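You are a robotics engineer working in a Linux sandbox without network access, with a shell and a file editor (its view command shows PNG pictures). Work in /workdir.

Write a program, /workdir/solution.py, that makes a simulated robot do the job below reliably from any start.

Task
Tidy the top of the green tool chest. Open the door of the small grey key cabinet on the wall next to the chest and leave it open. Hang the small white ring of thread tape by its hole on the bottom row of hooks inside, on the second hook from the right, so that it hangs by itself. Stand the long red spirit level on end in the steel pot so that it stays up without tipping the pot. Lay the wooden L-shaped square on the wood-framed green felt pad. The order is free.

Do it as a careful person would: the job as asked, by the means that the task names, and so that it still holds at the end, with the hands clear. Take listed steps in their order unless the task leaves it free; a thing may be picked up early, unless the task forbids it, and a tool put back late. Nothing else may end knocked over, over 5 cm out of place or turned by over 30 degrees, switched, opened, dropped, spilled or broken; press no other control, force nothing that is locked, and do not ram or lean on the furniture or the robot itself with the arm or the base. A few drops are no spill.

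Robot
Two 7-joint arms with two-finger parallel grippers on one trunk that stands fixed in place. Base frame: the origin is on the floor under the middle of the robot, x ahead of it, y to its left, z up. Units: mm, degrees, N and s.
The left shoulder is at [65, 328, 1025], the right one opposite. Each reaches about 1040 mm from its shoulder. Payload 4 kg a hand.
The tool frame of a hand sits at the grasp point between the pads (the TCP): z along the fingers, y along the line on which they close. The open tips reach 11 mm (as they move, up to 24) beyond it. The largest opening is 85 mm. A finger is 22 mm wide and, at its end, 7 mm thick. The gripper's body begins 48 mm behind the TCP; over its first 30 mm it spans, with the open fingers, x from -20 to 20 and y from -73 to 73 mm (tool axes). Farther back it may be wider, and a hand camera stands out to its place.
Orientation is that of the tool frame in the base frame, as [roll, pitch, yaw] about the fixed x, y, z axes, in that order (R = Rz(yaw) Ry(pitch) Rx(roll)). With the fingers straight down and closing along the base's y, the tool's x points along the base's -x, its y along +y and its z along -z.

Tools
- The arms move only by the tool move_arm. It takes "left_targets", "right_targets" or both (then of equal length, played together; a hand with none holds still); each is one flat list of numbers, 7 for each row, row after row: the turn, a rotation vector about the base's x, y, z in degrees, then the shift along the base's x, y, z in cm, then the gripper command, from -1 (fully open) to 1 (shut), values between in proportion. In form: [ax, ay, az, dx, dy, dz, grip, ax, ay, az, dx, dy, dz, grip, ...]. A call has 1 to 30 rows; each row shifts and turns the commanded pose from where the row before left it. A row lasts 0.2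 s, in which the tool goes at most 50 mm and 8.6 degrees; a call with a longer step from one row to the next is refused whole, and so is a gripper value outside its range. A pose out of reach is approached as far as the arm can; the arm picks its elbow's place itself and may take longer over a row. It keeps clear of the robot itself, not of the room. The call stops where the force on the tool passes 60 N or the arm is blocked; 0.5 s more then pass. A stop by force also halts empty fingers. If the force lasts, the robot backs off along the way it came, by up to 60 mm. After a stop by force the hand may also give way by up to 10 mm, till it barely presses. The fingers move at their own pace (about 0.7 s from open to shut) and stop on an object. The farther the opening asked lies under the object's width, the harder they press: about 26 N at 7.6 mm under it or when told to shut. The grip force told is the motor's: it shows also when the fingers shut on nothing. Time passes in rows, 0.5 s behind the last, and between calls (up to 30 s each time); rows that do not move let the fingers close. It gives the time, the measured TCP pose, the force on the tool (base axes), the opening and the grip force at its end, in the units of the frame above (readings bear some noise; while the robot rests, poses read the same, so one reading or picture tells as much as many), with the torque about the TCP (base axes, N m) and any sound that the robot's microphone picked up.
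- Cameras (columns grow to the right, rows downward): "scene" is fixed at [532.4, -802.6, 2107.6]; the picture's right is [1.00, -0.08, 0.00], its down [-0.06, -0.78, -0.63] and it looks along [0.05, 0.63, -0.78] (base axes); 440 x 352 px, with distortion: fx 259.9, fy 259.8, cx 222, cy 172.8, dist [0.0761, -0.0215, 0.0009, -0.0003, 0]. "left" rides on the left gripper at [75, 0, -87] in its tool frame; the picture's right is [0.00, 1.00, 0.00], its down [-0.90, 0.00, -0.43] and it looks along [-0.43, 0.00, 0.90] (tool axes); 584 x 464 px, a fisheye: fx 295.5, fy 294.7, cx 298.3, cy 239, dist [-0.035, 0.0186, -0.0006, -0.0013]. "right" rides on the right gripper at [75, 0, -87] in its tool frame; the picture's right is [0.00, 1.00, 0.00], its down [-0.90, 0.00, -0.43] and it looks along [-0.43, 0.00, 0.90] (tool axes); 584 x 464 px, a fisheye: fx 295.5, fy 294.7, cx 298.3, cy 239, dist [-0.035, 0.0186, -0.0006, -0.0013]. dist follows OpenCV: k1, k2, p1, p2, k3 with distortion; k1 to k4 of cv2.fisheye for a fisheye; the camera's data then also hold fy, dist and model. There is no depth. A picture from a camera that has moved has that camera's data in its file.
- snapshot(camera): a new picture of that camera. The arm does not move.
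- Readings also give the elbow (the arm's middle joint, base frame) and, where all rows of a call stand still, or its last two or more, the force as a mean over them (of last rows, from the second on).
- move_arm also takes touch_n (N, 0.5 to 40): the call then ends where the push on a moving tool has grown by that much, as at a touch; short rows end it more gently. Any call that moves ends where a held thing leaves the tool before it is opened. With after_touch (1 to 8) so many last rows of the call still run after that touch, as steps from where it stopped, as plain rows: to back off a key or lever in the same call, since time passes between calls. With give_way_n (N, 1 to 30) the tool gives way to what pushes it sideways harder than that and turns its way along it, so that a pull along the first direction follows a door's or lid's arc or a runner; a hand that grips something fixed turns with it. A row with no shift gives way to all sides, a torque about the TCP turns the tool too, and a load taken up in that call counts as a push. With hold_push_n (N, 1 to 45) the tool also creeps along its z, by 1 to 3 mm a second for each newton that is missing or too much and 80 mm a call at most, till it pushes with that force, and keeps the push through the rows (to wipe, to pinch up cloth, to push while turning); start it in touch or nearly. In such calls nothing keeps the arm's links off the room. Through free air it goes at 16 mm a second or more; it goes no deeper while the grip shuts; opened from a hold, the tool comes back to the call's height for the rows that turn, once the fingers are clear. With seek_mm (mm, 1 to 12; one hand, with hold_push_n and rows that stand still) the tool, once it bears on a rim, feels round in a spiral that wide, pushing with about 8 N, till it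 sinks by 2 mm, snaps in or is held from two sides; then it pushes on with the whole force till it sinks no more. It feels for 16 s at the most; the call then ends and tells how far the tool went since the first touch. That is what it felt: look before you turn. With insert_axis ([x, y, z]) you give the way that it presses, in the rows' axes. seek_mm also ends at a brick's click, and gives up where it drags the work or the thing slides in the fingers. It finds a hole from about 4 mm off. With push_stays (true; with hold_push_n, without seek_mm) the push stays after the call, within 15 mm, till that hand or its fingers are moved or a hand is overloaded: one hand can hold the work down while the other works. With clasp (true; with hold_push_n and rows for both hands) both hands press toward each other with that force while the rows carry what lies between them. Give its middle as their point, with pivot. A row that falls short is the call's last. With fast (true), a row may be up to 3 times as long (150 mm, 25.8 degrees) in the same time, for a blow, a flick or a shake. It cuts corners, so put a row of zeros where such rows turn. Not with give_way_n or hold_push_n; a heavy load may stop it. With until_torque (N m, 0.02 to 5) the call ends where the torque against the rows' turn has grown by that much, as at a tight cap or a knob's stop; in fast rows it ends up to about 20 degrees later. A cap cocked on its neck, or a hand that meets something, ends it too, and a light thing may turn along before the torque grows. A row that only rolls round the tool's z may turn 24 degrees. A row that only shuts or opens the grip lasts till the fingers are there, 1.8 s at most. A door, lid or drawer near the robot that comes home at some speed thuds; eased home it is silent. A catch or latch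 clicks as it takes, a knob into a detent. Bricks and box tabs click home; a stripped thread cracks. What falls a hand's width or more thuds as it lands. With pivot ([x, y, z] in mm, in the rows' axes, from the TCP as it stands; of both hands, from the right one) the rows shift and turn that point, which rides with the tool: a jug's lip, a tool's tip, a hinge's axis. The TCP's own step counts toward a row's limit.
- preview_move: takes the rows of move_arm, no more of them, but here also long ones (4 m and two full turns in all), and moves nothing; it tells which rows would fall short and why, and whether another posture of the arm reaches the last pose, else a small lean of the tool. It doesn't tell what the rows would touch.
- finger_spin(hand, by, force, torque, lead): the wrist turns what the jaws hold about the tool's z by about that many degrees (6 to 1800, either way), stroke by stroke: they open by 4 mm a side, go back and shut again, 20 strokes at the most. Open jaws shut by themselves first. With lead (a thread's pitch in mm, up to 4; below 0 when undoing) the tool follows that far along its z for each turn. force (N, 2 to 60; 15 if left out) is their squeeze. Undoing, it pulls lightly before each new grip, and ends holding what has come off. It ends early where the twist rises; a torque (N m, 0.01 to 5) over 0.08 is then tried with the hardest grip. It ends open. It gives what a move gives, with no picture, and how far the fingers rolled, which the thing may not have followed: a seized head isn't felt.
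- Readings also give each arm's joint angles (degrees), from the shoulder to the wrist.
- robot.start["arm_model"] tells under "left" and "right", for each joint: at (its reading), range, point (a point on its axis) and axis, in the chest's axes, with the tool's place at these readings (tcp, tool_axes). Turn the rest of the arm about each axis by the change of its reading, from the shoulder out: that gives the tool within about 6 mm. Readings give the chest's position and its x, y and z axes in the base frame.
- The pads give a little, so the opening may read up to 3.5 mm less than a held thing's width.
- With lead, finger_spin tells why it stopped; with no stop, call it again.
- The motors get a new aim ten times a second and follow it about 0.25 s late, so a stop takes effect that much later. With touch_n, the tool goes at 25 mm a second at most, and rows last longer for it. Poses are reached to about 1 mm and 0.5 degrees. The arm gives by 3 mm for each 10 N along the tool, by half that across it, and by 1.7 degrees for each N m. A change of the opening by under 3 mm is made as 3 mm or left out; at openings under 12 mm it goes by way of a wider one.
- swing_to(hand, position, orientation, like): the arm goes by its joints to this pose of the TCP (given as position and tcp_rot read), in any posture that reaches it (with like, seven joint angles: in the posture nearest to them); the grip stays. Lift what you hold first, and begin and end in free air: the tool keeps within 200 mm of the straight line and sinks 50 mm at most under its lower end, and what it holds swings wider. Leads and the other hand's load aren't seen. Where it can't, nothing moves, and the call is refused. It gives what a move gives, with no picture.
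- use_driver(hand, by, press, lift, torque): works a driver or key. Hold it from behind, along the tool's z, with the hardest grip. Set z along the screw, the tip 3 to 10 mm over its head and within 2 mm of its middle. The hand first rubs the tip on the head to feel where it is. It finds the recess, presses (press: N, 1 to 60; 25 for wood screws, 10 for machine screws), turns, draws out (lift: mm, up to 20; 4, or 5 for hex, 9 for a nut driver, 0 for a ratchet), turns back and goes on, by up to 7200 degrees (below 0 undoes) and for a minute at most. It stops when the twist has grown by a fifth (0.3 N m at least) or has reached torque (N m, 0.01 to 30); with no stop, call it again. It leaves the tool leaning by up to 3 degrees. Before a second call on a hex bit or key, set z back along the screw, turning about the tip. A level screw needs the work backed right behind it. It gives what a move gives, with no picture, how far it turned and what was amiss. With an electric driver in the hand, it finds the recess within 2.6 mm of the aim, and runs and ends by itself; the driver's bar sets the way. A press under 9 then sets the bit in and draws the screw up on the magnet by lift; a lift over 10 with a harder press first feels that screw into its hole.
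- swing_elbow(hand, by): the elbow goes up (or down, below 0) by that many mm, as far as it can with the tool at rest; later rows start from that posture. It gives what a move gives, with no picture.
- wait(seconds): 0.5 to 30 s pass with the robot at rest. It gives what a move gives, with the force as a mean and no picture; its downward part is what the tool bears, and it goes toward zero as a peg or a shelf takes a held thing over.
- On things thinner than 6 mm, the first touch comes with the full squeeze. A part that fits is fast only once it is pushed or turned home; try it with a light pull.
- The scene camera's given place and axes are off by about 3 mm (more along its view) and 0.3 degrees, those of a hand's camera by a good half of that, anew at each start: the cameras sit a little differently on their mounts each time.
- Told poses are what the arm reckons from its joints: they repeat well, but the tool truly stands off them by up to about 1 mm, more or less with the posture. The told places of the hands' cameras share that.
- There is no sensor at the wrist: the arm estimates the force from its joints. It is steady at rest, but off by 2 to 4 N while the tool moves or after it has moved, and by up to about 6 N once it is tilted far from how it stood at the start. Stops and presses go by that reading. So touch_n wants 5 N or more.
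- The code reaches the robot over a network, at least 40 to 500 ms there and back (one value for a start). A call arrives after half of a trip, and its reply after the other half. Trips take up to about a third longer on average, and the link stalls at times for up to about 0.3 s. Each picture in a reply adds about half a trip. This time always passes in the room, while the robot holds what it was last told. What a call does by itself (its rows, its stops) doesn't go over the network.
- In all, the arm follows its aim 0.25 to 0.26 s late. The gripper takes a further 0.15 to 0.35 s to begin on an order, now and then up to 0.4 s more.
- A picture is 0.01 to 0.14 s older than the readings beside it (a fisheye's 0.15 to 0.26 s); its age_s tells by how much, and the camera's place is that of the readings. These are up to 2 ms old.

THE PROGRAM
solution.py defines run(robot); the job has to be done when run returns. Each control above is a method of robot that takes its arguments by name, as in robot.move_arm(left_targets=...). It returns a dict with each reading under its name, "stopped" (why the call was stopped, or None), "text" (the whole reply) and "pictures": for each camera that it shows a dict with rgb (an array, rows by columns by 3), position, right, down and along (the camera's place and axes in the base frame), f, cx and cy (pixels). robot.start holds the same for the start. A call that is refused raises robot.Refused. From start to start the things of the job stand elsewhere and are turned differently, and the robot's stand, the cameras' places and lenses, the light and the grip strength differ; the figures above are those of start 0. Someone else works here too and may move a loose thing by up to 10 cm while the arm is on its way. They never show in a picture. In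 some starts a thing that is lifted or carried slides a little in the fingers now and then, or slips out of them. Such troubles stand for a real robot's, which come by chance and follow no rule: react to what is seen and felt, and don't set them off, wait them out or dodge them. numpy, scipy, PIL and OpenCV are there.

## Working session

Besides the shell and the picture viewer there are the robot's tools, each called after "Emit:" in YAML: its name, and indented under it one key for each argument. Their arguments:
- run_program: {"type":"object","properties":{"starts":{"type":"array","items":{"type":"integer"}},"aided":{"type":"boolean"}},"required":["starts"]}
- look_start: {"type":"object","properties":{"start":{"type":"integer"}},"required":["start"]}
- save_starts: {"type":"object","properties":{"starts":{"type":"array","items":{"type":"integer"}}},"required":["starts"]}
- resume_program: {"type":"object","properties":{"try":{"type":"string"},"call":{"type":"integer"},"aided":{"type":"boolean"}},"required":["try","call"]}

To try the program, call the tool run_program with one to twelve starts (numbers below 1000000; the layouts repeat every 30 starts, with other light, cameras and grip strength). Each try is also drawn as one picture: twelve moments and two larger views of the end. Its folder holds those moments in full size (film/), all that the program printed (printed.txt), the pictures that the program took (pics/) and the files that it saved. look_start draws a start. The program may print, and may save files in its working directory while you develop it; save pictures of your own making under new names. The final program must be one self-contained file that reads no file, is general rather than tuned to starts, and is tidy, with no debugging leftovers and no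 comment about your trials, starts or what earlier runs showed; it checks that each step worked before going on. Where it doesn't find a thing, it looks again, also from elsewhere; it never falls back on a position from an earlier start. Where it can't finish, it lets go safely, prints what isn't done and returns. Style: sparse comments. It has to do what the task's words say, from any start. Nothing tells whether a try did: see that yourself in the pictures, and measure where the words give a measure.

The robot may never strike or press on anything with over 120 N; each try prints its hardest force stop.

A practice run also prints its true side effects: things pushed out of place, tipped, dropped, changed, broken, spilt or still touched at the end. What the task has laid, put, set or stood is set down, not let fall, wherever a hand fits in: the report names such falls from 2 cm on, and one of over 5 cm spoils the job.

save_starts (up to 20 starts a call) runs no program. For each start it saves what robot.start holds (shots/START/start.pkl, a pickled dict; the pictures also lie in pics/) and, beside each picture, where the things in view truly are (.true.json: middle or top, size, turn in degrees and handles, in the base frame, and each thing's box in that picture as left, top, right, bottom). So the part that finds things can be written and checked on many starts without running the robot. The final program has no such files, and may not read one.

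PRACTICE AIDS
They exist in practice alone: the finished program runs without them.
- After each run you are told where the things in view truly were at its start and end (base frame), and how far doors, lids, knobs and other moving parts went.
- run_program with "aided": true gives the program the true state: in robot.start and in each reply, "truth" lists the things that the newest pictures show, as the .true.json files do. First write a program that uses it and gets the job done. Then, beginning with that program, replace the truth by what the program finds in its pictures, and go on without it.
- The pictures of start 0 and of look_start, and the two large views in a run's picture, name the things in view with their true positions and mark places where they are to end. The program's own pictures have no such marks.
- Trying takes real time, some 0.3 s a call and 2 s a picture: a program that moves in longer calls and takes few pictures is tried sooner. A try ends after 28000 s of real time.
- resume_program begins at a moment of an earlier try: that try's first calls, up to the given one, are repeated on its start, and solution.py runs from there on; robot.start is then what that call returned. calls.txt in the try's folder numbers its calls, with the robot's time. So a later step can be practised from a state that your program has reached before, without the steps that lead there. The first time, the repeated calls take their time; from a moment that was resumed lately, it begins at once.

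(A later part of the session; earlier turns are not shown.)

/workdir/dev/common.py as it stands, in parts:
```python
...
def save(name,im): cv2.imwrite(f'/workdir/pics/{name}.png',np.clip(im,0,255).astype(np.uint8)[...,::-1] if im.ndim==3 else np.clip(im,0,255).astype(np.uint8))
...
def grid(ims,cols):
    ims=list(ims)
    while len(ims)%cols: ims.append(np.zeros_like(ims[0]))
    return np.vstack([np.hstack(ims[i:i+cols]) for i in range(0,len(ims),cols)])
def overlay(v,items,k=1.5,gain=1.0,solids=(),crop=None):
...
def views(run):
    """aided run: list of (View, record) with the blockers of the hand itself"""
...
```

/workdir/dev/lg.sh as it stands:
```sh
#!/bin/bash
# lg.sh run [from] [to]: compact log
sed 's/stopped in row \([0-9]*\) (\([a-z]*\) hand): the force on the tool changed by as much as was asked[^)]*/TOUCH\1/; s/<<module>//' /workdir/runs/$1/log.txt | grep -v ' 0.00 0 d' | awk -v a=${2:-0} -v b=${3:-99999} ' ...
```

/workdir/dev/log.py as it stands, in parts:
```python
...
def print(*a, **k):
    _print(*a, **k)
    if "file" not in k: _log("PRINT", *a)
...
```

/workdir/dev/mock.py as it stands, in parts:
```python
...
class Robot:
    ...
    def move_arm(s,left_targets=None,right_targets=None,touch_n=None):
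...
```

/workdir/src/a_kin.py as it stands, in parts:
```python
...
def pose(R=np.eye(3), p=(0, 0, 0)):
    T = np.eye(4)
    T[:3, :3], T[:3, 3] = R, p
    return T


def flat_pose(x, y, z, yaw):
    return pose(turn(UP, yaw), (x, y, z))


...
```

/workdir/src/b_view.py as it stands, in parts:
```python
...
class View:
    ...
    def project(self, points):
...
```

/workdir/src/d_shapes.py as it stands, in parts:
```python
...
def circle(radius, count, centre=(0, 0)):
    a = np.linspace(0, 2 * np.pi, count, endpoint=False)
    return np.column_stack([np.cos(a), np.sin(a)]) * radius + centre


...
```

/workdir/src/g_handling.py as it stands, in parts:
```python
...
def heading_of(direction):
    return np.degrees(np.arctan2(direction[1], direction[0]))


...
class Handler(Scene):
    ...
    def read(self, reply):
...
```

```bash
cd /workdir; n=$(grep -n 'PLAN watch_pot' runs/017_start2/log.txt | head -1 | cut -d: -f1); t=$(sed -n ${n}p runs/017_start2/log.txt | cut -c2-6); dev/lg.sh 017_start2 $(python3 -c "print($t-25)") $(python3 -c "print($t+50)") | grep -v ' sw ' | head -60
```

```text
[217.6 c107]   mv r seize<take 1 [-3.6 -0.8  0.3] p [ 705.1 -297.3 1063.4] F [-1.3  0.2 -2.8] o 54.1 
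[221.3 c108]   mv r seize<take 4 [  6.8   6.5 -75.1] p [ 712.3 -290.5  987.7] F [-1.3 -0.4 -0.7] o 54.1 
[222.5 c110]   PIC 110 right picture<seize
[224.6 c111]   mv r grip<seize 3 [0. 0. 0.] p [ 712.3 -290.7  988. ] F [-0.9 -0.5 -0.8] o 21.9 
[227.1 c112]   mv r take<stand_level 9 [-6.8 -6.5 74.8] p [ 705.8 -297.8 1063.5] F [-0.8  0.8 -5.4] o 21.9 
[228.2 c114]   PIC 114 right picture<take
[228.2 c114]     TRUE held level in tool [ 6.7 -0.1  3.5] [ 711. -292. 1061.] 45.0 1
[228.2 c114]     fit LEVEL measure_grip<take 0.45 17 d [ 0.4  0.4 -1.3] [-1.3  1.3  0. ]
[228.2 c114]     fit LEVEL measure_grip<take 0.47 19 d [0.6 0.5 5.6] [ 6.5 -6.5 -0. ]
[228.2 c114]     fit LEVEL measure_grip<take 0.55 21 d [-0.2 -0.1 -3.6] [-2.8  2.8  0. ]
[228.2 c114]     fit LEVEL measure_grip<take 0.61 22 d [  0.4   0.5 -14.5] [-10.5  10.4   0.1]
[228.2 c114]     fit LEVEL measure_grip<take 0.55 23 d [9.9 9.8 6.8] [ 8.8 -8.8 -0.1]
[228.2 c114]     fit LEVEL measure_grip<take 0.42 15 d [ 0.   0.1 -2.9] [ 0.6 -0.6 -0. ]
[228.2 c114]     fit LEVEL measure_grip<take 0.61 22 d [  0.8   0.8 -10.1] [-7.8  7.8  0.1]
[228.2 c114]     fit LEVEL measure_grip<take 0.45 18 d [ 8.6  8.6 10. ] [ 11.7 -11.6  -0.1]
[228.2 c114]     fit LEVEL measure_grip<take 0.45 17 d [8.7 8.7 5.3] [ 1.4 -1.4 -0. ]
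[228.2 c114]     fit LEVEL measure_grip<take 0.56 20 d [ 0.4  0.5 -4. ] [-5.8  5.8  0. ]
[228.2 c114]     fit LEVEL measure_grip<take 0.60 24 d [1.8 1.8 2.6] [ 5.5 -5.5 -0. ]
[228.2 c114]     fit LEVEL measure_grip<take 0.60 24 d [ 1.5  1.6 -3.2] [-4.8  4.8  0. ]
[228.2 c114]     fit LEVEL measure_grip<take 0.45 17 d [  2.1   2.1 -11.9] [-11.7  11.7   0.1]
[228.2 c114]     fit LEVEL measure_grip<take 0.55 23 d [0.3 0.2 7.9] [ 7.2 -7.2 -0.1]
[228.2 c114]     fit LEVEL measure_grip<take 0.45 17 d [ 0.4  0.4 -1.3] [-1.3  1.3  0. ]
[228.2 c114]     fit LEVEL measure_grip<take 0.58 22 d [  1.    1.1 -11.2] [-7.7  7.7  0.1]
[228.2 c114]     fit LEVEL measure_grip<take 0.45 18 d [-0.9 -1.   8.3] [ 11.2 -11.1  -0.1]
[228.2 c114]     fit LEVEL measure_grip<take 0.47 18 d [-0.7 -0.7  1.8] [ 1.8 -1.8 -0. ]
[228.2 c114]     fit LEVEL measure_grip<take 0.56 20 d [ 0.8  0.9 -4.1] [-6.2  6.2  0. ]
[228.2 c114]     fit LEVEL measure_grip<take 0.43 20 d [-2.1 -2.1 -0.2] [ 4.5 -4.5 -0. ]
[228.2 c114]     fit LEVEL measure_grip<take 0.60 24 d [-7.9 -7.8 -5. ] [-4.9  4.9  0. ]
[228.2 c114]     fit LEVEL measure_grip<take 0.49 18 d [ -6.7  -6.6 -12.7] [-12.5  12.4   0.1]
[228.2 c114]     fit LEVEL measure_grip<take 0.41 18 d [0.8 0.8 6.6] [ 5.3 -5.2 -0. ]
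[228.2 c114]     fit LEVEL measure_grip<take 0.48 20 d [0.  0.  0.1] [-3.6  3.6  0. ]
[228.2 c114]     fit LEVEL measure_grip<take 0.55 21 d [ -7.2  -7.2 -13.8] [-7.4  7.3  0.1]
[228.2 c114]     fit LEVEL measure_grip<take 0.41 19 d [ 1.1  1.  12.3] [ 6.8 -6.8 -0. ]
[228.2 c114]     fit LEVEL measure_grip<take 0.30 12 d [ 0.  -0.   0.7] [ 0.8 -0.8 -0. ]
[228.2 c114]     fit LEVEL measure_grip<take 0.56 20 d [-8.4 -8.4 -7.2] [-5.8  5.7  0. ]
[228.2 c114]   grip level [ 4.3 -0.  -8.5] [-90.  -24.2   0. ]
[228.2 c114] PLAN carry<stand_level right 22 [ 793.2  -70.7 1337.5] [ 180.    65.8 -130. ] 
[242.3 c118] PLAN watch_pot<stand_level left 31 [ 630.9  -21.1 1187.2] [180.  -74.4 -20. ] 
[248.9 c122]   PIC 122 left picture<stand_level
[248.9 c122]     TRUE held level in tool [7.4 0.1 3. ] [ 793.  -71. 1329.] -131.0 80
[248.9 c122]     fit LEVEL measure_grip<stand_level 0.43 39 d [ 4.1  4.9 -4.4] [-5.7  4.8  0. ]
[248.9 c122]     fit LEVEL measure_grip<stand_level 0.61 50 d [ 9.2 10.9 -1.9] [-7.2  6.   0. ]
[248.9 c122]     fit LEVEL measure_grip<stand_level 0.19 16 d [ 0.3  0.4 -2.7] [-3.6  3.   0. ]
[248.9 c122]     fit LEVEL measure_grip<stand_level 0.70 59 d [-1.3 -1.5 -0.3] [ 5.9 -4.9 -0. ]
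[248.9 c122]     fit LEVEL measure_grip<stand_level 0.09 8 d [ 1.4  1.6 -2.3] [-5.9  5.   0. ]
[248.9 c122]     fit LEVEL measure_grip<stand_level 0.76 68 d [10.8 12.9 -8.6] [-7.2  6.1  0. ]
[248.9 c122]     fit LEVEL measure_grip<stand_level 0.43 39 d [ 4.1  4.9 -4.4] [-5.7  4.8  0. ]
[248.9 c122]     fit LEVEL measure_grip<stand_level 0.15 14 d [-3.1 -3.6 -0.2] [-0.7  0.6  0. ]
[248.9 c122]     fit LEVEL measure_grip<stand_level 0.81 73 d [-0.6 -0.7 -3.6] [ 6.3 -5.3 -0. ]
[248.9 c122]     fit LEVEL measure_grip<stand_level 0.08 8 d [ 1.   1.2 -4.1] [-0.3  0.2  0. ]
[248.9 c122]     fit LEVEL measure_grip<stand_level 0.76 68 d [14.4 17.2  4. ] [-7.2  6.1  0. ]
[248.9 c122]     fit LEVEL measure_grip<stand_level 0.77 69 d [ 8.7 10.3  8. ] [-7.3  6.1  0. ]
[248.9 c122]     fit LEVEL measure_grip<stand_level 0.07 7 d [-1.7 -2.   0.6] [ 0.5 -0.4 -0. ]
[248.9 c122]     fit LEVEL measure_grip<stand_level 0.11 10 d [5.2 6.2 7.3] [ 1.5 -1.2 -0. ]
[248.9 c122]   grip level [ 5.1 -0.   1.2] [-90.  -14.5   0. ]
[248.9 c122]     fit PAD sighting<update 1.00 64 d [ 4.4 -2.3  0. ] [ 0.  0. -0.]
[251.3 c123]   mv r stand_level 5 [-3.9 -8.9  5.2] p [ 789.1  -79.9 1342.9] F [ 1.7  2.2 -5.9] o 21.9 
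[252.4 c125]   PIC 125 left picture<stand_level
[252.4 c125]     TRUE held level in tool [7.6 0.1 2.9] [ 790.  -79. 1334.] -130.0 89
[252.4 c125]     fit LEVEL measure_grip<stand_level 0.75 67 d [-0.1 -0.1 -0.1] [ 0.2 -0.1  0. ]
```

```bash
cd /workdir && export OMP_NUM_THREADS=1 OPENBLAS_NUM_THREADS=1; cat > dev/lg.sh <<'E'
#!/bin/bash
# lg.sh run [from] [to]: compact log (no swings; only the first of a series of in-hand fits)
sed 's/stopped in row \([0-9]*\) (\([a-z]*\) hand): the force on the tool changed by as much as was asked[^)]*/TOUCH\1/; s/<<module>//' /workdir/runs/$1/log.txt | grep -v ' 0.00 0 d' | awk -v a=${2:-0} -v b=${3:-99999} -v sw=${4:-0} '{t=substr($0,2,index($0," c")-2)+0; m=($0~/measure_grip/); if(t>=a&&t<=b&&!(m&&pm)&&(sw||$0!~/ sw /))print; pm=m}' | sed 's/  */ /g' | cut -c1-165
E
dev/lg.sh 017_start2 252 300 | head -40; cat > dev/sh.py <<'E'
"""sh.py run calls...: pictures with the true poses (green=found) of held things and pot"""
exec(open('/workdir/dev/common.py').read())
ims=[]; calls=list(map(int,sys.argv[2:]))
for v,r in views(sys.argv[1]):
    if r['call'] in calls:
        items=[]
        for a in r['arms'].values():
            k=a['load']
            if k in r['true']: items.append((globals()[k.upper()],pose((a['tcp']@a['nominal'])[:3,:3],r['true'][k]['centre'])))
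        for k in ('pot','pad'):
            if k in r['true']: items.append((globals()[k.upper()],flat_pose(*r['true'][k]['centre'],r['true'][k]['yaw'])))
        ims.append(overlay(v,items,k=1.2,gain=1.3))
save('m',grid(ims,min(len(ims),2)))
E
python3 dev/sh.py 017_start2 110 114 125 128
```

```text
[252.4 c125] PIC 125 left picture<stand_level
[252.4 c125] TRUE held level in tool [7.6 0.1 2.9] [ 790. -79. 1334.] -130.0 89
[252.4 c125] fit LEVEL measure_grip<stand_level 0.75 67 d [-0.1 -0.1 -0.1] [ 0.2 -0.1 0. ]
[252.4 c125] grip level [ 5.2 -0. 1.1] [-90. -14.7 0. ]
[253.8 c126] mv r stand_level 2 [ 0. -0.1 -11.8] p [ 789.3 -79.7 1331. ] F [ 2.1 2.4 -5.1] o 21.9 
[257.9 c127] mv r stand_level 17 [ 0.2 -0.1 -24.7] p [ 789.3 -79.4 1305.2] F [ 1.3 1.7 -4.7] o 21.9 
[262.9 c128] mv r lower<stand_level 5 [ 0.2 -0.4 -101.9] p [ 788.8 -80.6 1215. ] F [ 1.7 2.2 -3.8] o 21.9 TOUCH5
[266.5 c129] mv r or_back_to<__exit__ 11 [ 0.7 0.8 127.3] p [ 790.1 -78.6 1343.1] F [ 1.6 1.4 -8. ] o 21.9 
[266.5 c129] PRINT stand_level: the right arm did not get where it was sent (TOUCH5)
[266.5 c129] PLAN carry<stand_level right 3 [ 789.5 -79.8 1342.3] [ 180. 75.3 -130. ] 
[268.4 c130] PLAN watch_pot<stand_level left 26 [ 648.5 38.3 1143. ] [ -0. -89.2 140. ] 
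[272.8 c133] PIC 133 left picture<stand_level
[272.8 c133] TRUE held level in tool [ 6.8 -0.1 2.6] [ 790. -79. 1335.] -129.0 89
[272.8 c133] TRUE pot [ 839. -215. 993.] 39.0 89
[272.8 c133] TRUE square [ 979. -161. 987.] -157.0 0
[272.8 c133] fit LEVEL measure_grip<stand_level 0.99 95 d [0.6 0.7 0.4] [-0.3 0.2 -0. ]
[272.8 c133] grip level [ 4.6 -0. 2. ] [-90. -14.3 0. ]
[272.8 c133] search pot False
[272.8 c133] PRINT stand_level: the pot does not show where it was
[272.8 c133] PLAN chest_views<locate left 42 [ 571.1 -7.7 1345.1] [-180. -41.1 -45.1] 
[281.4 c137] PIC 137 left picture<chest_views
[281.4 c137] TRUE held level in tool [ 6.8 -0.1 2.5] [ 790. -79. 1335.] -129.0 89
[281.4 c137] search pot False
[281.4 c137] fit PAD sighting<update 1.00 76 d [-3.8 1.8 0. ] [0. 0. 0.9]
[281.4 c137] PLAN chest_views<locate left 17 [ 676.3 42.4 1225.1] [-180. -40.5 -22.8] 
[285.1 c140] PIC 140 left picture<chest_views
[285.1 c140] TRUE held level in tool [ 6.7 -0.1 2.6] [ 790. -79. 1335.] -129.0 89
[285.1 c140] search pot False
[285.1 c140] search pot False
[285.1 c140] PLAN chest_views<locate left 19 [ 514.5 -220. 1156.7] [180. -31.3 -45.1] 
[291.8 c144] PIC 144 left picture<chest_views
[291.8 c144] TRUE held level in tool [6.7 0.1 2.9] [ 790. -79. 1335.] -129.0 89
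[291.8 c144] search pot False
[291.8 c144] fit PAD sighting<update 0.77 55 d [-1.6 -0. 0. ] [0. 0. 0.2]
[291.8 c144] search pot False
[291.8 c144] PLAN chest_views<locate left 21 [ 771.2 32.4 1177.6] [-180. -52.6 -45.1] 
```

View /workdir/pics/m.png

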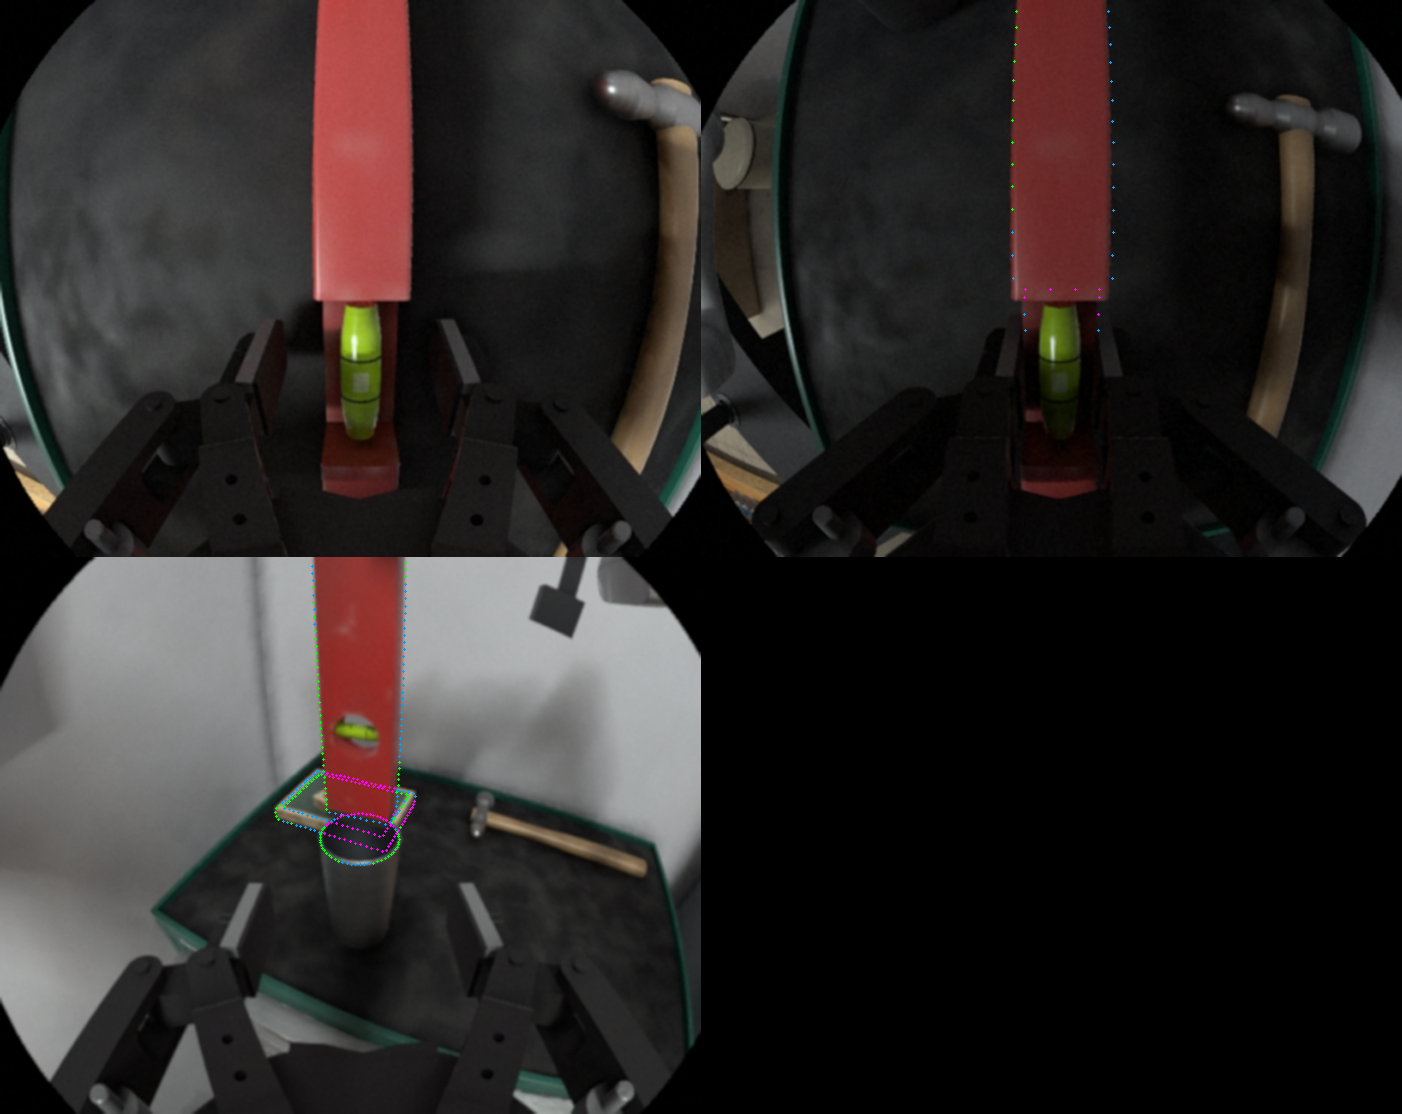

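```bash
cd /workdir; for r in 017_start3 017_start8; do echo == $r; dev/lg.sh $r | awk '/PLAN watch_pot/{f=1} f' | grep 'TRUE pot\|TRUE held\| mv \|PRINT\|grip level' | head -24; done; dev/lg.sh 015_start4 | grep 'lower<stand\|mv r stand'; dev/lg.sh 015_start27 | grep 'lower<stand\|mv r stand'
```

```text
== 017_start3
[472.8 c209] TRUE held level in tool [3. 0.9 2.6] [ 794. -150. 1339.] -117.0 92
[472.8 c209] grip level [8.6 0. 7.1] [-90. -13.8 -0. ]
[474.3 c210] mv r stand_level 2 [ 4.1 -3.6 -8.5] p [ 796.3 -155.3 1326.5] F [ 3.1 -0.8 -6.2] o 22.0 
[475.4 c212] TRUE held level in tool [2.3 1.6 3.8] [ 799. -153. 1330.] -80.0 91
[475.4 c212] grip level [8.8 0. 7. ] [-90. -13.6 -0. ]
[476.6 c213] mv r stand_level 1 [ 0.3 0.6 -0. ] p [ 796.8 -153.7 1326.4] F [ 3.5 -1. -5.3] o 22.0 
[477.7 c215] TRUE held level in tool [2.9 1.3 3.4] [ 799. -152. 1330.] 140.0 90
[477.7 c215] grip level [9.4 0. 6.8] [-90. -13.7 -0. ]
[479.2 c216] mv r stand_level 2 [ -0. -0.4 -12.1] p [ 796.8 -155.5 1314.9] F [ 3.5 -1.4 -5.3] o 22.0 
[481.1 c217] mv r stand_level 17 [ 0.1 1.1 -24.6] p [ 796.5 -154.5 1311.5] F [ 3.4 -1.6 -2.9] o 22.0 TOUCH7
[482.1 c218] mv r or_back_to<__exit__ 2 [ 0.4 0.1 14.8] p [ 796.8 -154.5 1325.5] F [ 3.3 0.1 -7. ] o 22.0 
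[482.1 c218] PRINT stand_level: the level met the pot's rim
[491.8 c223] TRUE held level in tool [3.1 0.8 3.9] [ 798. -152. 1330.] 75.0 90
[491.8 c223] grip level [8.9 0. 7.3] [-90. -13.3 -0. ]
[491.8 c223] PRINT stand_level: the pot does not show where it was
[502.5 c228] TRUE held level in tool [3.1 0.8 3.9] [ 798. -152. 1330.] 80.0 90
[515.0 c234] TRUE held level in tool [2.9 0.7 3.5] [ 795. -153. 1330.] 85.0 90
[515.0 c234] grip level [9.2 0. 5.4] [-90. -13.3 -0. ]
[516.5 c235] mv r stand_level 1 [3.8 1.9 0.4] p [ 796. -152.4 1327.2] F [ 3.3 -3. -7.8] o 22.0 
[517.7 c237] TRUE held level in tool [2.6 0.3 3.4] [ 798. -151. 1330.] 85.0 90
[517.7 c237] grip level [9.3 0. 5.5] [-90. -13.2 -0. ]
[519.4 c238] mv r stand_level 2 [ 0.4 0.1 -12. ] p [ 796.7 -153.4 1314.5] F [ 2.9 0.4 -6.3] o 22.0 
[521.3 c239] mv r stand_level 16 [ -0.3 0.6 -23.8] p [ 795.8 -153. 1311.6] F [ 4. 0. -3.3] o 22.0 TOUCH6
[522.3 c240] mv r or_back_to<__exit__ 2 [ 0.6 0.2 15.1] p [ 797.4 -152.6 1326.7] F [ 2.5 -0.3 -6.6] o 22.0 
== 017_start8
[267.1 c130] TRUE held level in tool [1.5 0.4 2. ] [ 743. -126. 1337.] -135.0 91
[267.1 c130] grip level [4.7 0. 0. ] [-90. -13.2 0. ]
[268.2 c131] mv r stand_level 1 [ 2.1 0.5 -2.7] p [ 744.4 -126.5 1332.4] F [ 0. -2.8 -2.1] o 22.1 
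[269.4 c133] TRUE held level in tool [0.7 0.2 2.5] [ 746. -125. 1334.] 62.0 89
[269.4 c133] grip level [4.6 0. 0.1] [-90. -13.2 0. ]
[270.7 c134] mv r stand_level 2 [ -0.6 0. -12.2] p [ 743.9 -126.6 1320.5] F [-0.6 -2.9 -1.7] o 22.1 
[274.8 c135] mv r stand_level 17 [ -0.1 0. -24. ] p [ 743.4 -126.4 1296.5] F [ 0.1 -2.2 -1.9] o 22.1 
[279.6 c136] mv r lower<stand_level 5 [ 0.4 -0.2 -103. ] p [ 743.3 -126.7 1207.9] F [-1.2 -2. -0.1] o 22.1 TOUCH5
[282.4 c137] mv r or_back_to<__exit__ 11 [ 0.5 0.1 124.6] p [ 744.3 -126.3 1331.9] F [-0.4 -2.7 -3.4] o 22.1 
[282.4 c137] PRINT stand_level: the right arm did not get where it was sent (TOUCH5)
[289.0 c142] TRUE held level in tool [-2.9 0.2 1.2] [ 746. -125. 1330.] 76.0 89
[289.0 c142] TRUE pot [ 745. -128. 1025.] -62.0 0
[289.0 c142] grip level [0. 0. 1.] [-90. -13.6 0. ]
[290.1 c143] mv r stand_level 1 [ 1.1 -3.6 4.3] p [ 745.2 -129.7 1336.6] F [-1.2 -2.6 -2.5] o 22.1 
[291.2 c145] TRUE held level in tool [-3. -0.3 1.4] [ 746. -128. 1334.] 71.0 90
[291.2 c145] grip level [-0.1 0. 1.2] [-90. -13.6 0. ]
[292.5 c146] mv r stand_level 2 [ 0.7 -0.4 -11.8] p [ 745.7 -129.8 1324.6] F [-0.4 -3.1 -1.2] o 22.1 
[296.5 c147] mv r stand_level 16 [ -0.1 -0.4 -23.8] p [ 745.8 -130.7 1300.9] F [-1. -2.4 -1.3] o 22.1 
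[301.3 c148] mv r lower<stand_level 5 [ -0.2 0.5 -103.1] p [ 745.8 -129.3 1210.5] F [-1.3 -1.9 -0.8] o 22.1 TOUCH5
[304.1 c149] mv r or_back_to<__exit__ 11 [ -0.2 -0.9 126.3] p [ 746.2 -131.2 1336.5] F [-0.7 -2.5 -5.6] o 22.1 
[304.1 c149] PRINT stand_level: the right arm did not get where it was sent (TOUCH5)
[307.3 c153] TRUE held level in tool [-2.7 0. 0.9] [ 747. -129. 1334.] 113.0 90
[307.3 c153] TRUE pot [ 747. -129. 1151.] -62.0 1
[307.3 c153] grip level [-1.8 0. 0.3] [-90. -13.8 0. ]
[215.3 c116] mv r stand_level 1 [ 2. -1.3 -5.8] p [ 606.5 -560.6 1332.7] F [-0.7 -1.4 -3.1] o 22.1 
[217.7 c119] mv r stand_level 2 [ -0.3 0.3 -15.8] p [ 606. -560.1 1316. ] F [ 0.5 -2.1 -2.7] o 22.1 
[221.0 c120] mv r stand_level 14 [ 0.3 -0.4 -19.6] p [ 606.5 -560.5 1296.9] F [ 1.4 -2.8 -3.2] o 22.1 
[225.9 c121] mv r lower<stand_level 5 [ -0.2 -0. -106.5] p [ 606.5 -560.6 1189.9] F [ 0.7 -1.9 -4.2] o 22.1 
[228.1 c122] mv r lower<stand_level 16 [ -0.2 0.1 -15.5] p [ 606.6 -560.1 1186.5] F [ 0.4 -2.2 -2. ] o 22.1 TOUCH8
[224.0 c110] mv r stand_level 1 [2.8 2. 9.7] p [ 401.5 -622.4 1345.3] F [-0.2 0.4 -7.9] o 22.0 
[226.7 c113] mv r stand_level 3 [ 0.8 0.3 -16.4] p [ 403.5 -620.9 1328.8] F [ 1.5 -0.8 -7.8] o 22.0 
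[230.3 c114] mv r stand_level 14 [ -1.2 -1.1 -19.8] p [ 401.4 -623.3 1308.8] F [-0.6 -2.8 -4.7] o 22.0 
[235.2 c115] mv r lower<stand_level 5 [ 0.9 1.3 -105.8] p [ 402.6 -621.6 1202.8] F [-1.3 -1.5 -5.3] o 22.0 
[237.1 c116] mv r lower<stand_level 16 [ -0.3 -0.4 -15.8] p [ 402.6 -621.3 1200.8] F [-1.6 -1. -5.2] o 22.0 TOUCH6
[238.8 c117] mv r lower<stand_level 14 [ -0.3 -0.7 -13.8] p [ 402.7 -621.5 1199.2] F [-1.2 -1. -4.6] o 22.0 TOUCH5
```

```bash
cd /workdir; export OMP_NUM_THREADS=1 OPENBLAS_NUM_THREADS=1; dev/lg.sh 017_start8 | grep 'PIC.*seize\|PIC.*slide' | head -3; cat > dev/t35.py <<'E'
exec(open('/workdir/dev/common.py').read())
ims=[]; V=views('017_start8')
near=[(v,r) for v,r in V if 'pot' in r['true'] and np.linalg.norm(v.eye-r['true']['pot']['centre'])<250][:3]
for v,r in near+[x for x in V if x[1]['call']==153]:
    c=np.array(r['true']['pot']['centre']); im=np.clip((np.clip(v.rgb,0,255)/255)**.55*330,0,255).astype(np.uint8); im=cv2.resize(im,None,fx=1.4,fy=1.4,interpolation=cv2.INTER_CUBIC)
    for z,rad,col in ((-65,35,(255,0,0)),(-61,32.5,(0,255,0)),(65,35,(255,0,0))):
        for uv in v.project(c+np.pad(circle(rad,24),((0,0),(0,1)),constant_values=z)): cv2.circle(im,tuple(np.round(uv*1.4+.2).astype(int)),1,col,-1)
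    ims.append(im)
save('m',grid(ims,2))
E
python3 dev/t35.py
```

```text
[110.2 c40] PIC 40 right picture<seize
[116.2 c44] PIC 44 right picture<seize
[129.4 c51] PIC 51 right picture<slide_pot
```

View /workdir/pics/m.png

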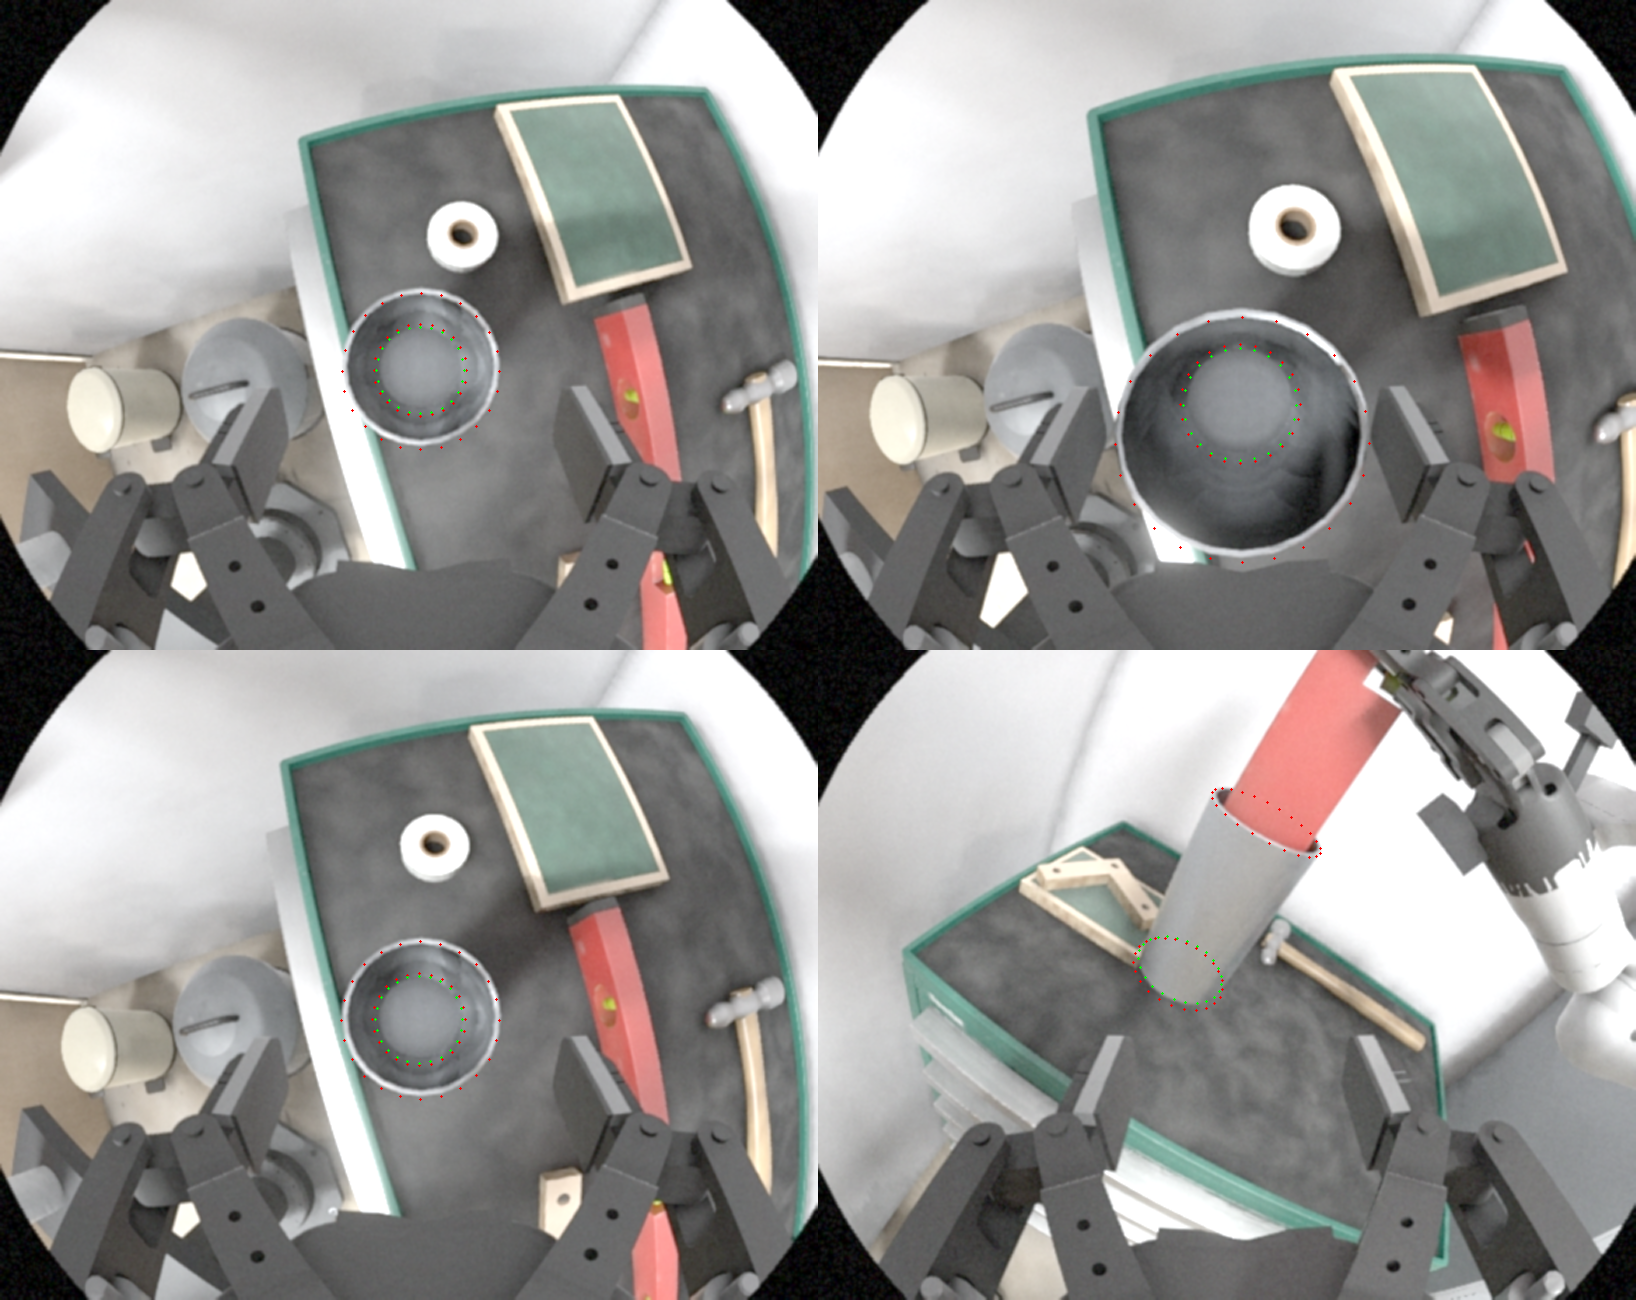

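```bash
cd /workdir; export OMP_NUM_THREADS=1 OPENBLAS_NUM_THREADS=1; cat > dev/t36.py <<'E'
exec(open('/workdir/dev/common.py').read())
for run,calls in (('015_start27',(112,121)),('015_start4',(118,126)),('017_start2',(125,)),('017_start8',(133,145,153)),('017_start3',(215,237))):
    for v,r in views(run):
        if r['call'] in calls:
            a=r['arms']['right']; p=r['true']['pot']; l=r['true']['level']
            h=heading_of((a['tcp']@a['nominal'])[:3,1]) if a['load'] else h
            print(run,r['call'],'pot',p['centre'],p['yaw'],p['tilt'],'level',l['centre'],l['tilt'],l['foot_top_z'],f"wide {h:.0f} rel {(h-p['yaw'])%180:.0f}")
E
python3 dev/t36.py; dev/lg.sh 017_start3 | awk '/PLAN watch_pot/{f=1} f' | grep 'TRUE pot\|TOUCH\|PRINT\|mv r lower' | tail -12; grep -n "" runs/017_start8/calls.txt | sed -n 134,138p | cut -c1-200
```

```text
015_start27 112 pot [396.0, -629.0, 1025.0] 1.0 0 level [396.0, -629.0, 1336.0] 90 [1111.0, 1562.0] wide 50 rel 49
015_start27 121 pot [397.0, -629.0, 1025.0] 0.0 0 level [397.0, -629.0, 1189.0] 90 [964.0, 1414.0] wide 50 rel 50
015_start4 118 pot [606.0, -560.0, 1025.0] 47.0 0 level [607.0, -561.0, 1335.0] 90 [1110.0, 1560.0] wide -150 rel 163
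015_start4 126 pot [607.0, -560.0, 1025.0] 46.0 0 level [607.0, -561.0, 1189.0] 90 [964.0, 1414.0] wide -150 rel 164
017_start2 125 pot [788.0, -79.0, 1025.0] -64.0 0 level [790.0, -79.0, 1334.0] 89 [1109.0, 1559.0] wide -130 rel 114
017_start8 133 pot [742.0, -126.0, 1025.0] -60.0 0 level [746.0, -125.0, 1334.0] 89 [1109.0, 1560.0] wide -130 rel 110
017_start8 145 pot [745.0, -128.0, 1025.0] -62.0 0 level [746.0, -128.0, 1334.0] 90 [1108.0, 1559.0] wide -130 rel 112
017_start8 153 pot [747.0, -129.0, 1151.0] -62.0 1 level [747.0, -129.0, 1334.0] 90 [1108.0, 1559.0] wide -130 rel 112
017_start3 215 pot [793.0, -151.0, 1025.0] -130.0 0 level [799.0, -152.0, 1330.0] 90 [1105.0, 1555.0] wide -110 rel 20
017_start3 237 pot [793.0, -151.0, 1025.0] -130.0 0 level [798.0, -151.0, 1330.0] 90 [1105.0, 1555.0] wide -130 rel 180
[606.9 c285] PRINT stand_level: the level met the pot's rim
[616.6 c290] PRINT stand_level: the pot does not show where it was
[652.7 c307] mv r lower<stand_level 5 [ -0.5 0.6 -103.1] p [ 795.1 -152.4 1210.2] F [ 2.6 0.3 -3.3] o 22.0 TOUCH5
[655.7 c308] PRINT stand_level: the right arm did not get where it was sent (TOUCH5)
[665.9 c314] TRUE pot [920. -98. 998.] -83.0 85
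[665.9 c314] PRINT stand_level: the pot does not show where it was
[679.2 c319] mv r lower<set_aside 1 [ 0.1 -0.7 -16. ] p [ 657.6 -401.6 995.3] F [ 1. 0.2 -4.2] o 22.0 
[682.4 c320] mv r lower<set_aside 19 [ 0.4 -0. -18.3] p [ 658.2 -401.7 986.8] F [ 0.5 -1.9 -1.2] o 22.0 TOUCH13
[720.8 c341] PRINT return_pot: the pot was not found
[756.7 c359] PRINT return_pot: the pot was not found
[794.2 c377] PRINT return_pot: the pot was not found
[794.2 c377] PRINT Not done: stand the level in the pot
134:134 270.7 s move_arm
135:135 274.8 s move_arm
136:136 279.6 s move_arm
137:137 282.4 s move_arm
138:138 283.4 s swing_to
```

```bash
cd /workdir; cat > solution.py <<'E'
import numpy as np
def run(robot):
    def mv(dz, yaw=0, n=1, **k):
        return robot.move_arm(right_targets=[0,0,yaw/n,0,0,dz/10/n,1]*n, **k)
    def truth():
        T={t['name']:t for t in robot.snapshot(camera='left')['truth']}
        p,l=T['stick pot'],T['spirit level']
        return f"pot {p['centre']} yaw {p['yaw']} t{p['tilt']} foot {l['foot_top_z'][0]} {l['centre'][:2]}"
    r=mv(-65,n=6); print('start',r['right_position'],r['right_wrist_force'],truth())
    for turn in (0,6,6,6,6,6,6,6):
        r=mv(0,turn,3)
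        r=mv(-30,n=30,touch_n=5)
        if not r['stopped']: r=mv(-25,n=25,touch_n=5)
        z=r['right_position'][2]; a=truth()
        r=mv(1231-z,n=15); print(turn,z,a,'| up:',truth()[:28],r['right_wrist_force'][2])
E
```

```text
(no output)
```

Emit:
resume_program:
  try: "017_start8"
  call: 135
  aided: true

```text
start 8: the program ran to its end; ended at 374 s after 47 calls; force stops 1, the hardest at 78 N; side effects: spirit level is still touched; picture: runs/018_start8/film.png
truly, at the start (base frame, mm): key cabinet door middle [791.0, 267.0, 1480.0], turned to 0.0 degrees (shut 0.0, open 105.0); thread tape middle [863.0, -71.0, 968.0], turned 45.0 degrees; spirit level middle [718.0, -357.0, 986.0], turned 45.0 degrees; stick pot middle [760.0, -93.0, 1025.0], turned -60.0 degrees; clamping square middle [612.0, -285.0, 969.0], turned 34.0 degrees; felted display panel middle [969.0, -148.0, 969.0], turned 45.0 degrees; top left locker door middle [196.0, -621.0, 1357.0], turned to 0.0 degrees (shut 0.0, open 105.0); first aid cabinet door middle [416.0, 557.0, 1480.0], turned to 0.0 degrees (shut 0.0, open 105.0)
truly, at the end (base frame, mm): key cabinet door middle [563.0, 273.0, 1480.0], turned to 99.0 degrees (shut 0.0, open 105.0); thread tape middle [850.0, 24.0, 968.0], turned -158.0 degrees; bottom fourth key hook top [862.0, 264.0, 1378.0], turned -45.0 degrees; spirit level middle [744.0, -125.0, 1234.0], turned 146.0 degrees; stick pot middle [745.0, -126.0, 1025.0], turned -63.0 degrees; clamping square middle [612.0, -285.0, 969.0], turned 34.0 degrees; felted display panel middle [969.0, -148.0, 969.0], turned 45.0 degrees; top tool cabinet drawer middle [729.0, -234.0, 872.0], slid to 0.0 (shut 0.0, open 375.0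); hammer middle [799.0, -488.0, 976.0], turned 45.0 degrees
truly, parts that move: key cabinet door turns from 0 (shut) to 105 (open) degrees: 0 at the start, 0 to 99 on the way, 99 at the end; top left locker door turns from 0 (shut) to 105 (open) degrees: 0 at the start, 0 to 0 on the way, 0 at the end; first aid cabinet door turns from 0 (shut) to 105 (open) degrees: 0 at the start, 0 to 0 on the way, 0 at the end; top tool cabinet drawer slides from 0 (shut) to 375 (open) mm: 0 at the start, 0 to 0 on the way, 0 at the end; second tool cabinet drawer slides from 0 (shut) to 375 (open) mm: 0 at the start, 0 to 0 on the way, 0 at the end; third tool cabinet drawer slides from 0 (shut) to 375 (open) mm: 0 at the start, 0 to 0 on the way, 0 at the end; fourth tool cabinet drawer slides from 0 (shut) to 375 (open) mm: 0 at the start, 0 to 0 on the way, 0 at the end
start [743.5, -127.6, 1231.1] [-0.2, -2.3, -1.4] pot [742.0, -127.0, 1025.0] yaw -61.0 t0 foot 1008.0 [745.0, -126.0]
0 1204.7 pot [743.0, -129.0, 1025.0] yaw -62.0 t0 foot 982.0 [744.0, -125.0] | up: pot [744.0, -129.0, 1025.0]  -2.6
6 1190.8 pot [744.0, -128.0, 1025.0] yaw -65.0 t0 foot 968.0 [744.0, -125.0] | up: pot [744.0, -128.0, 1025.0]  -3.6
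6 1186.9 pot [744.0, -128.0, 1025.0] yaw -65.0 t0 foot 964.0 [744.0, -126.0] | up: pot [744.0, -128.0, 1025.0]  -2.6
6 1197.1 pot [744.0, -127.0, 1025.0] yaw -65.0 t0 foot 974.0 [744.0, -125.0] | up: pot [744.0, -127.0, 1025.0]  -2.7
6 1205.2 pot [744.0, -127.0, 1025.0] yaw -65.0 t0 foot 982.0 [744.0, -125.0] | up: pot [744.0, -127.0, 1025.0]  -2.9
6 1201.5 pot [745.0, -127.0, 1025.0] yaw -65.0 t0 foot 978.0 [744.0, -125.0] | up: pot [745.0, -127.0, 1025.0]  -2.1
6 1204.8 pot [745.0, -127.0, 1025.0] yaw -64.0 t0 foot 982.0 [744.0, -125.0] | up: pot [744.0, -126.0, 1025.0]  -2.5
6 1198.0 pot [745.0, -125.0, 1025.0] yaw -63.0 t0 foot 975.0 [744.0, -124.0] | up: pot [745.0, -126.0, 1025.0]  -3.0
```

```bash
cd /workdir; dev/lg.sh 017_start8 100 262 | grep 'TRUE\|PRINT\|PLAN\|TOUCH\|stopped' | cut -c1-140 | head -40
```

```text
[124.7 c47] mv r lower<slide_pot 16 [ 0.5 -0.3 -15.8] p [ 740.9 -125.7 1084.7] F [ 0.3 -0.3 -2. ] o 69.6 TOUCH9
[129.4 c51] TRUE pot [ 742. -126. 1025.] -60.0 0
[132.7 c52] PLAN seize<take left 35 [ 838.1 -49.8 1054.5] [-180. -42. -36.] tilt 42 lean 0
[161.7 c68] TRUE held tape in tool [-7.4 -1.2 15.6] [ 842. -54. 1037.] 45.0 0
[161.7 c68] PLAN carry<hang_tape left 29 [ 779.2 185.4 1377.1] [ -28.6 -44.3 -114.1] 
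[170.8 c72] TRUE held tape in tool [-10.8 -0.6 14.4] [ 792. 198. 1379.] 136.0 92
[173.8 c75] TRUE held tape in tool [-10.4 -0.6 13.8] [ 834. 238. 1382.] 136.0 92
[184.3 c81] TRUE tape [ 859. 261. 1373.] 131.0 81
[189.4 c82] PLAN seize<take right 26 [ 546.6 -267.1 1055.9] [180. -45. -55.6] tilt 45 lean 0
[210.7 c95] TRUE held square in tool [ 2.6 -44.8 28.7] [ 597. -260. 1037.] 34.0 0
[210.7 c95] PLAN carry<lay_square right 26 [ 901.6 -193.4 1115.4] [-180. -44.3 15. ] 
[217.3 c99] TRUE held square in tool [ 2.4 -45.1 28.2] [ 911. -144. 1097.] 105.0 1
[220.9 c102] TRUE held square in tool [ 2.9 -45.4 27.9] [ 953. -132. 1011.] 105.0 1
[226.4 c105] mv r lower<lay_square 19 [ 0.9 -0.8 -18.8] p [ 944.3 -180.5 1005.8] F [-0.2 -1. 1.3] o 30.0 TOUCH12
[232.7 c109] TRUE square [ 953. -131. 987.] 105.0 0
[235.3 c110] PLAN seize<take right 13 [ 712.7 -365.7 1062.8] [-180. -14. 44.9] tilt 14 lean 0
[251.9 c122] TRUE held level in tool [1.6 0.2 2.2] [ 711. -364. 1061.] 45.0 0
[251.9 c122] PLAN carry<stand_level right 18 [ 741.8 -127.4 1335.3] [ 0. -75.3 -130. ] 
[260.3 c126] PLAN watch_pot<stand_level left 30 [ 587.3 -68.6 1187.2] [180. -74.4 -20. ] 
```

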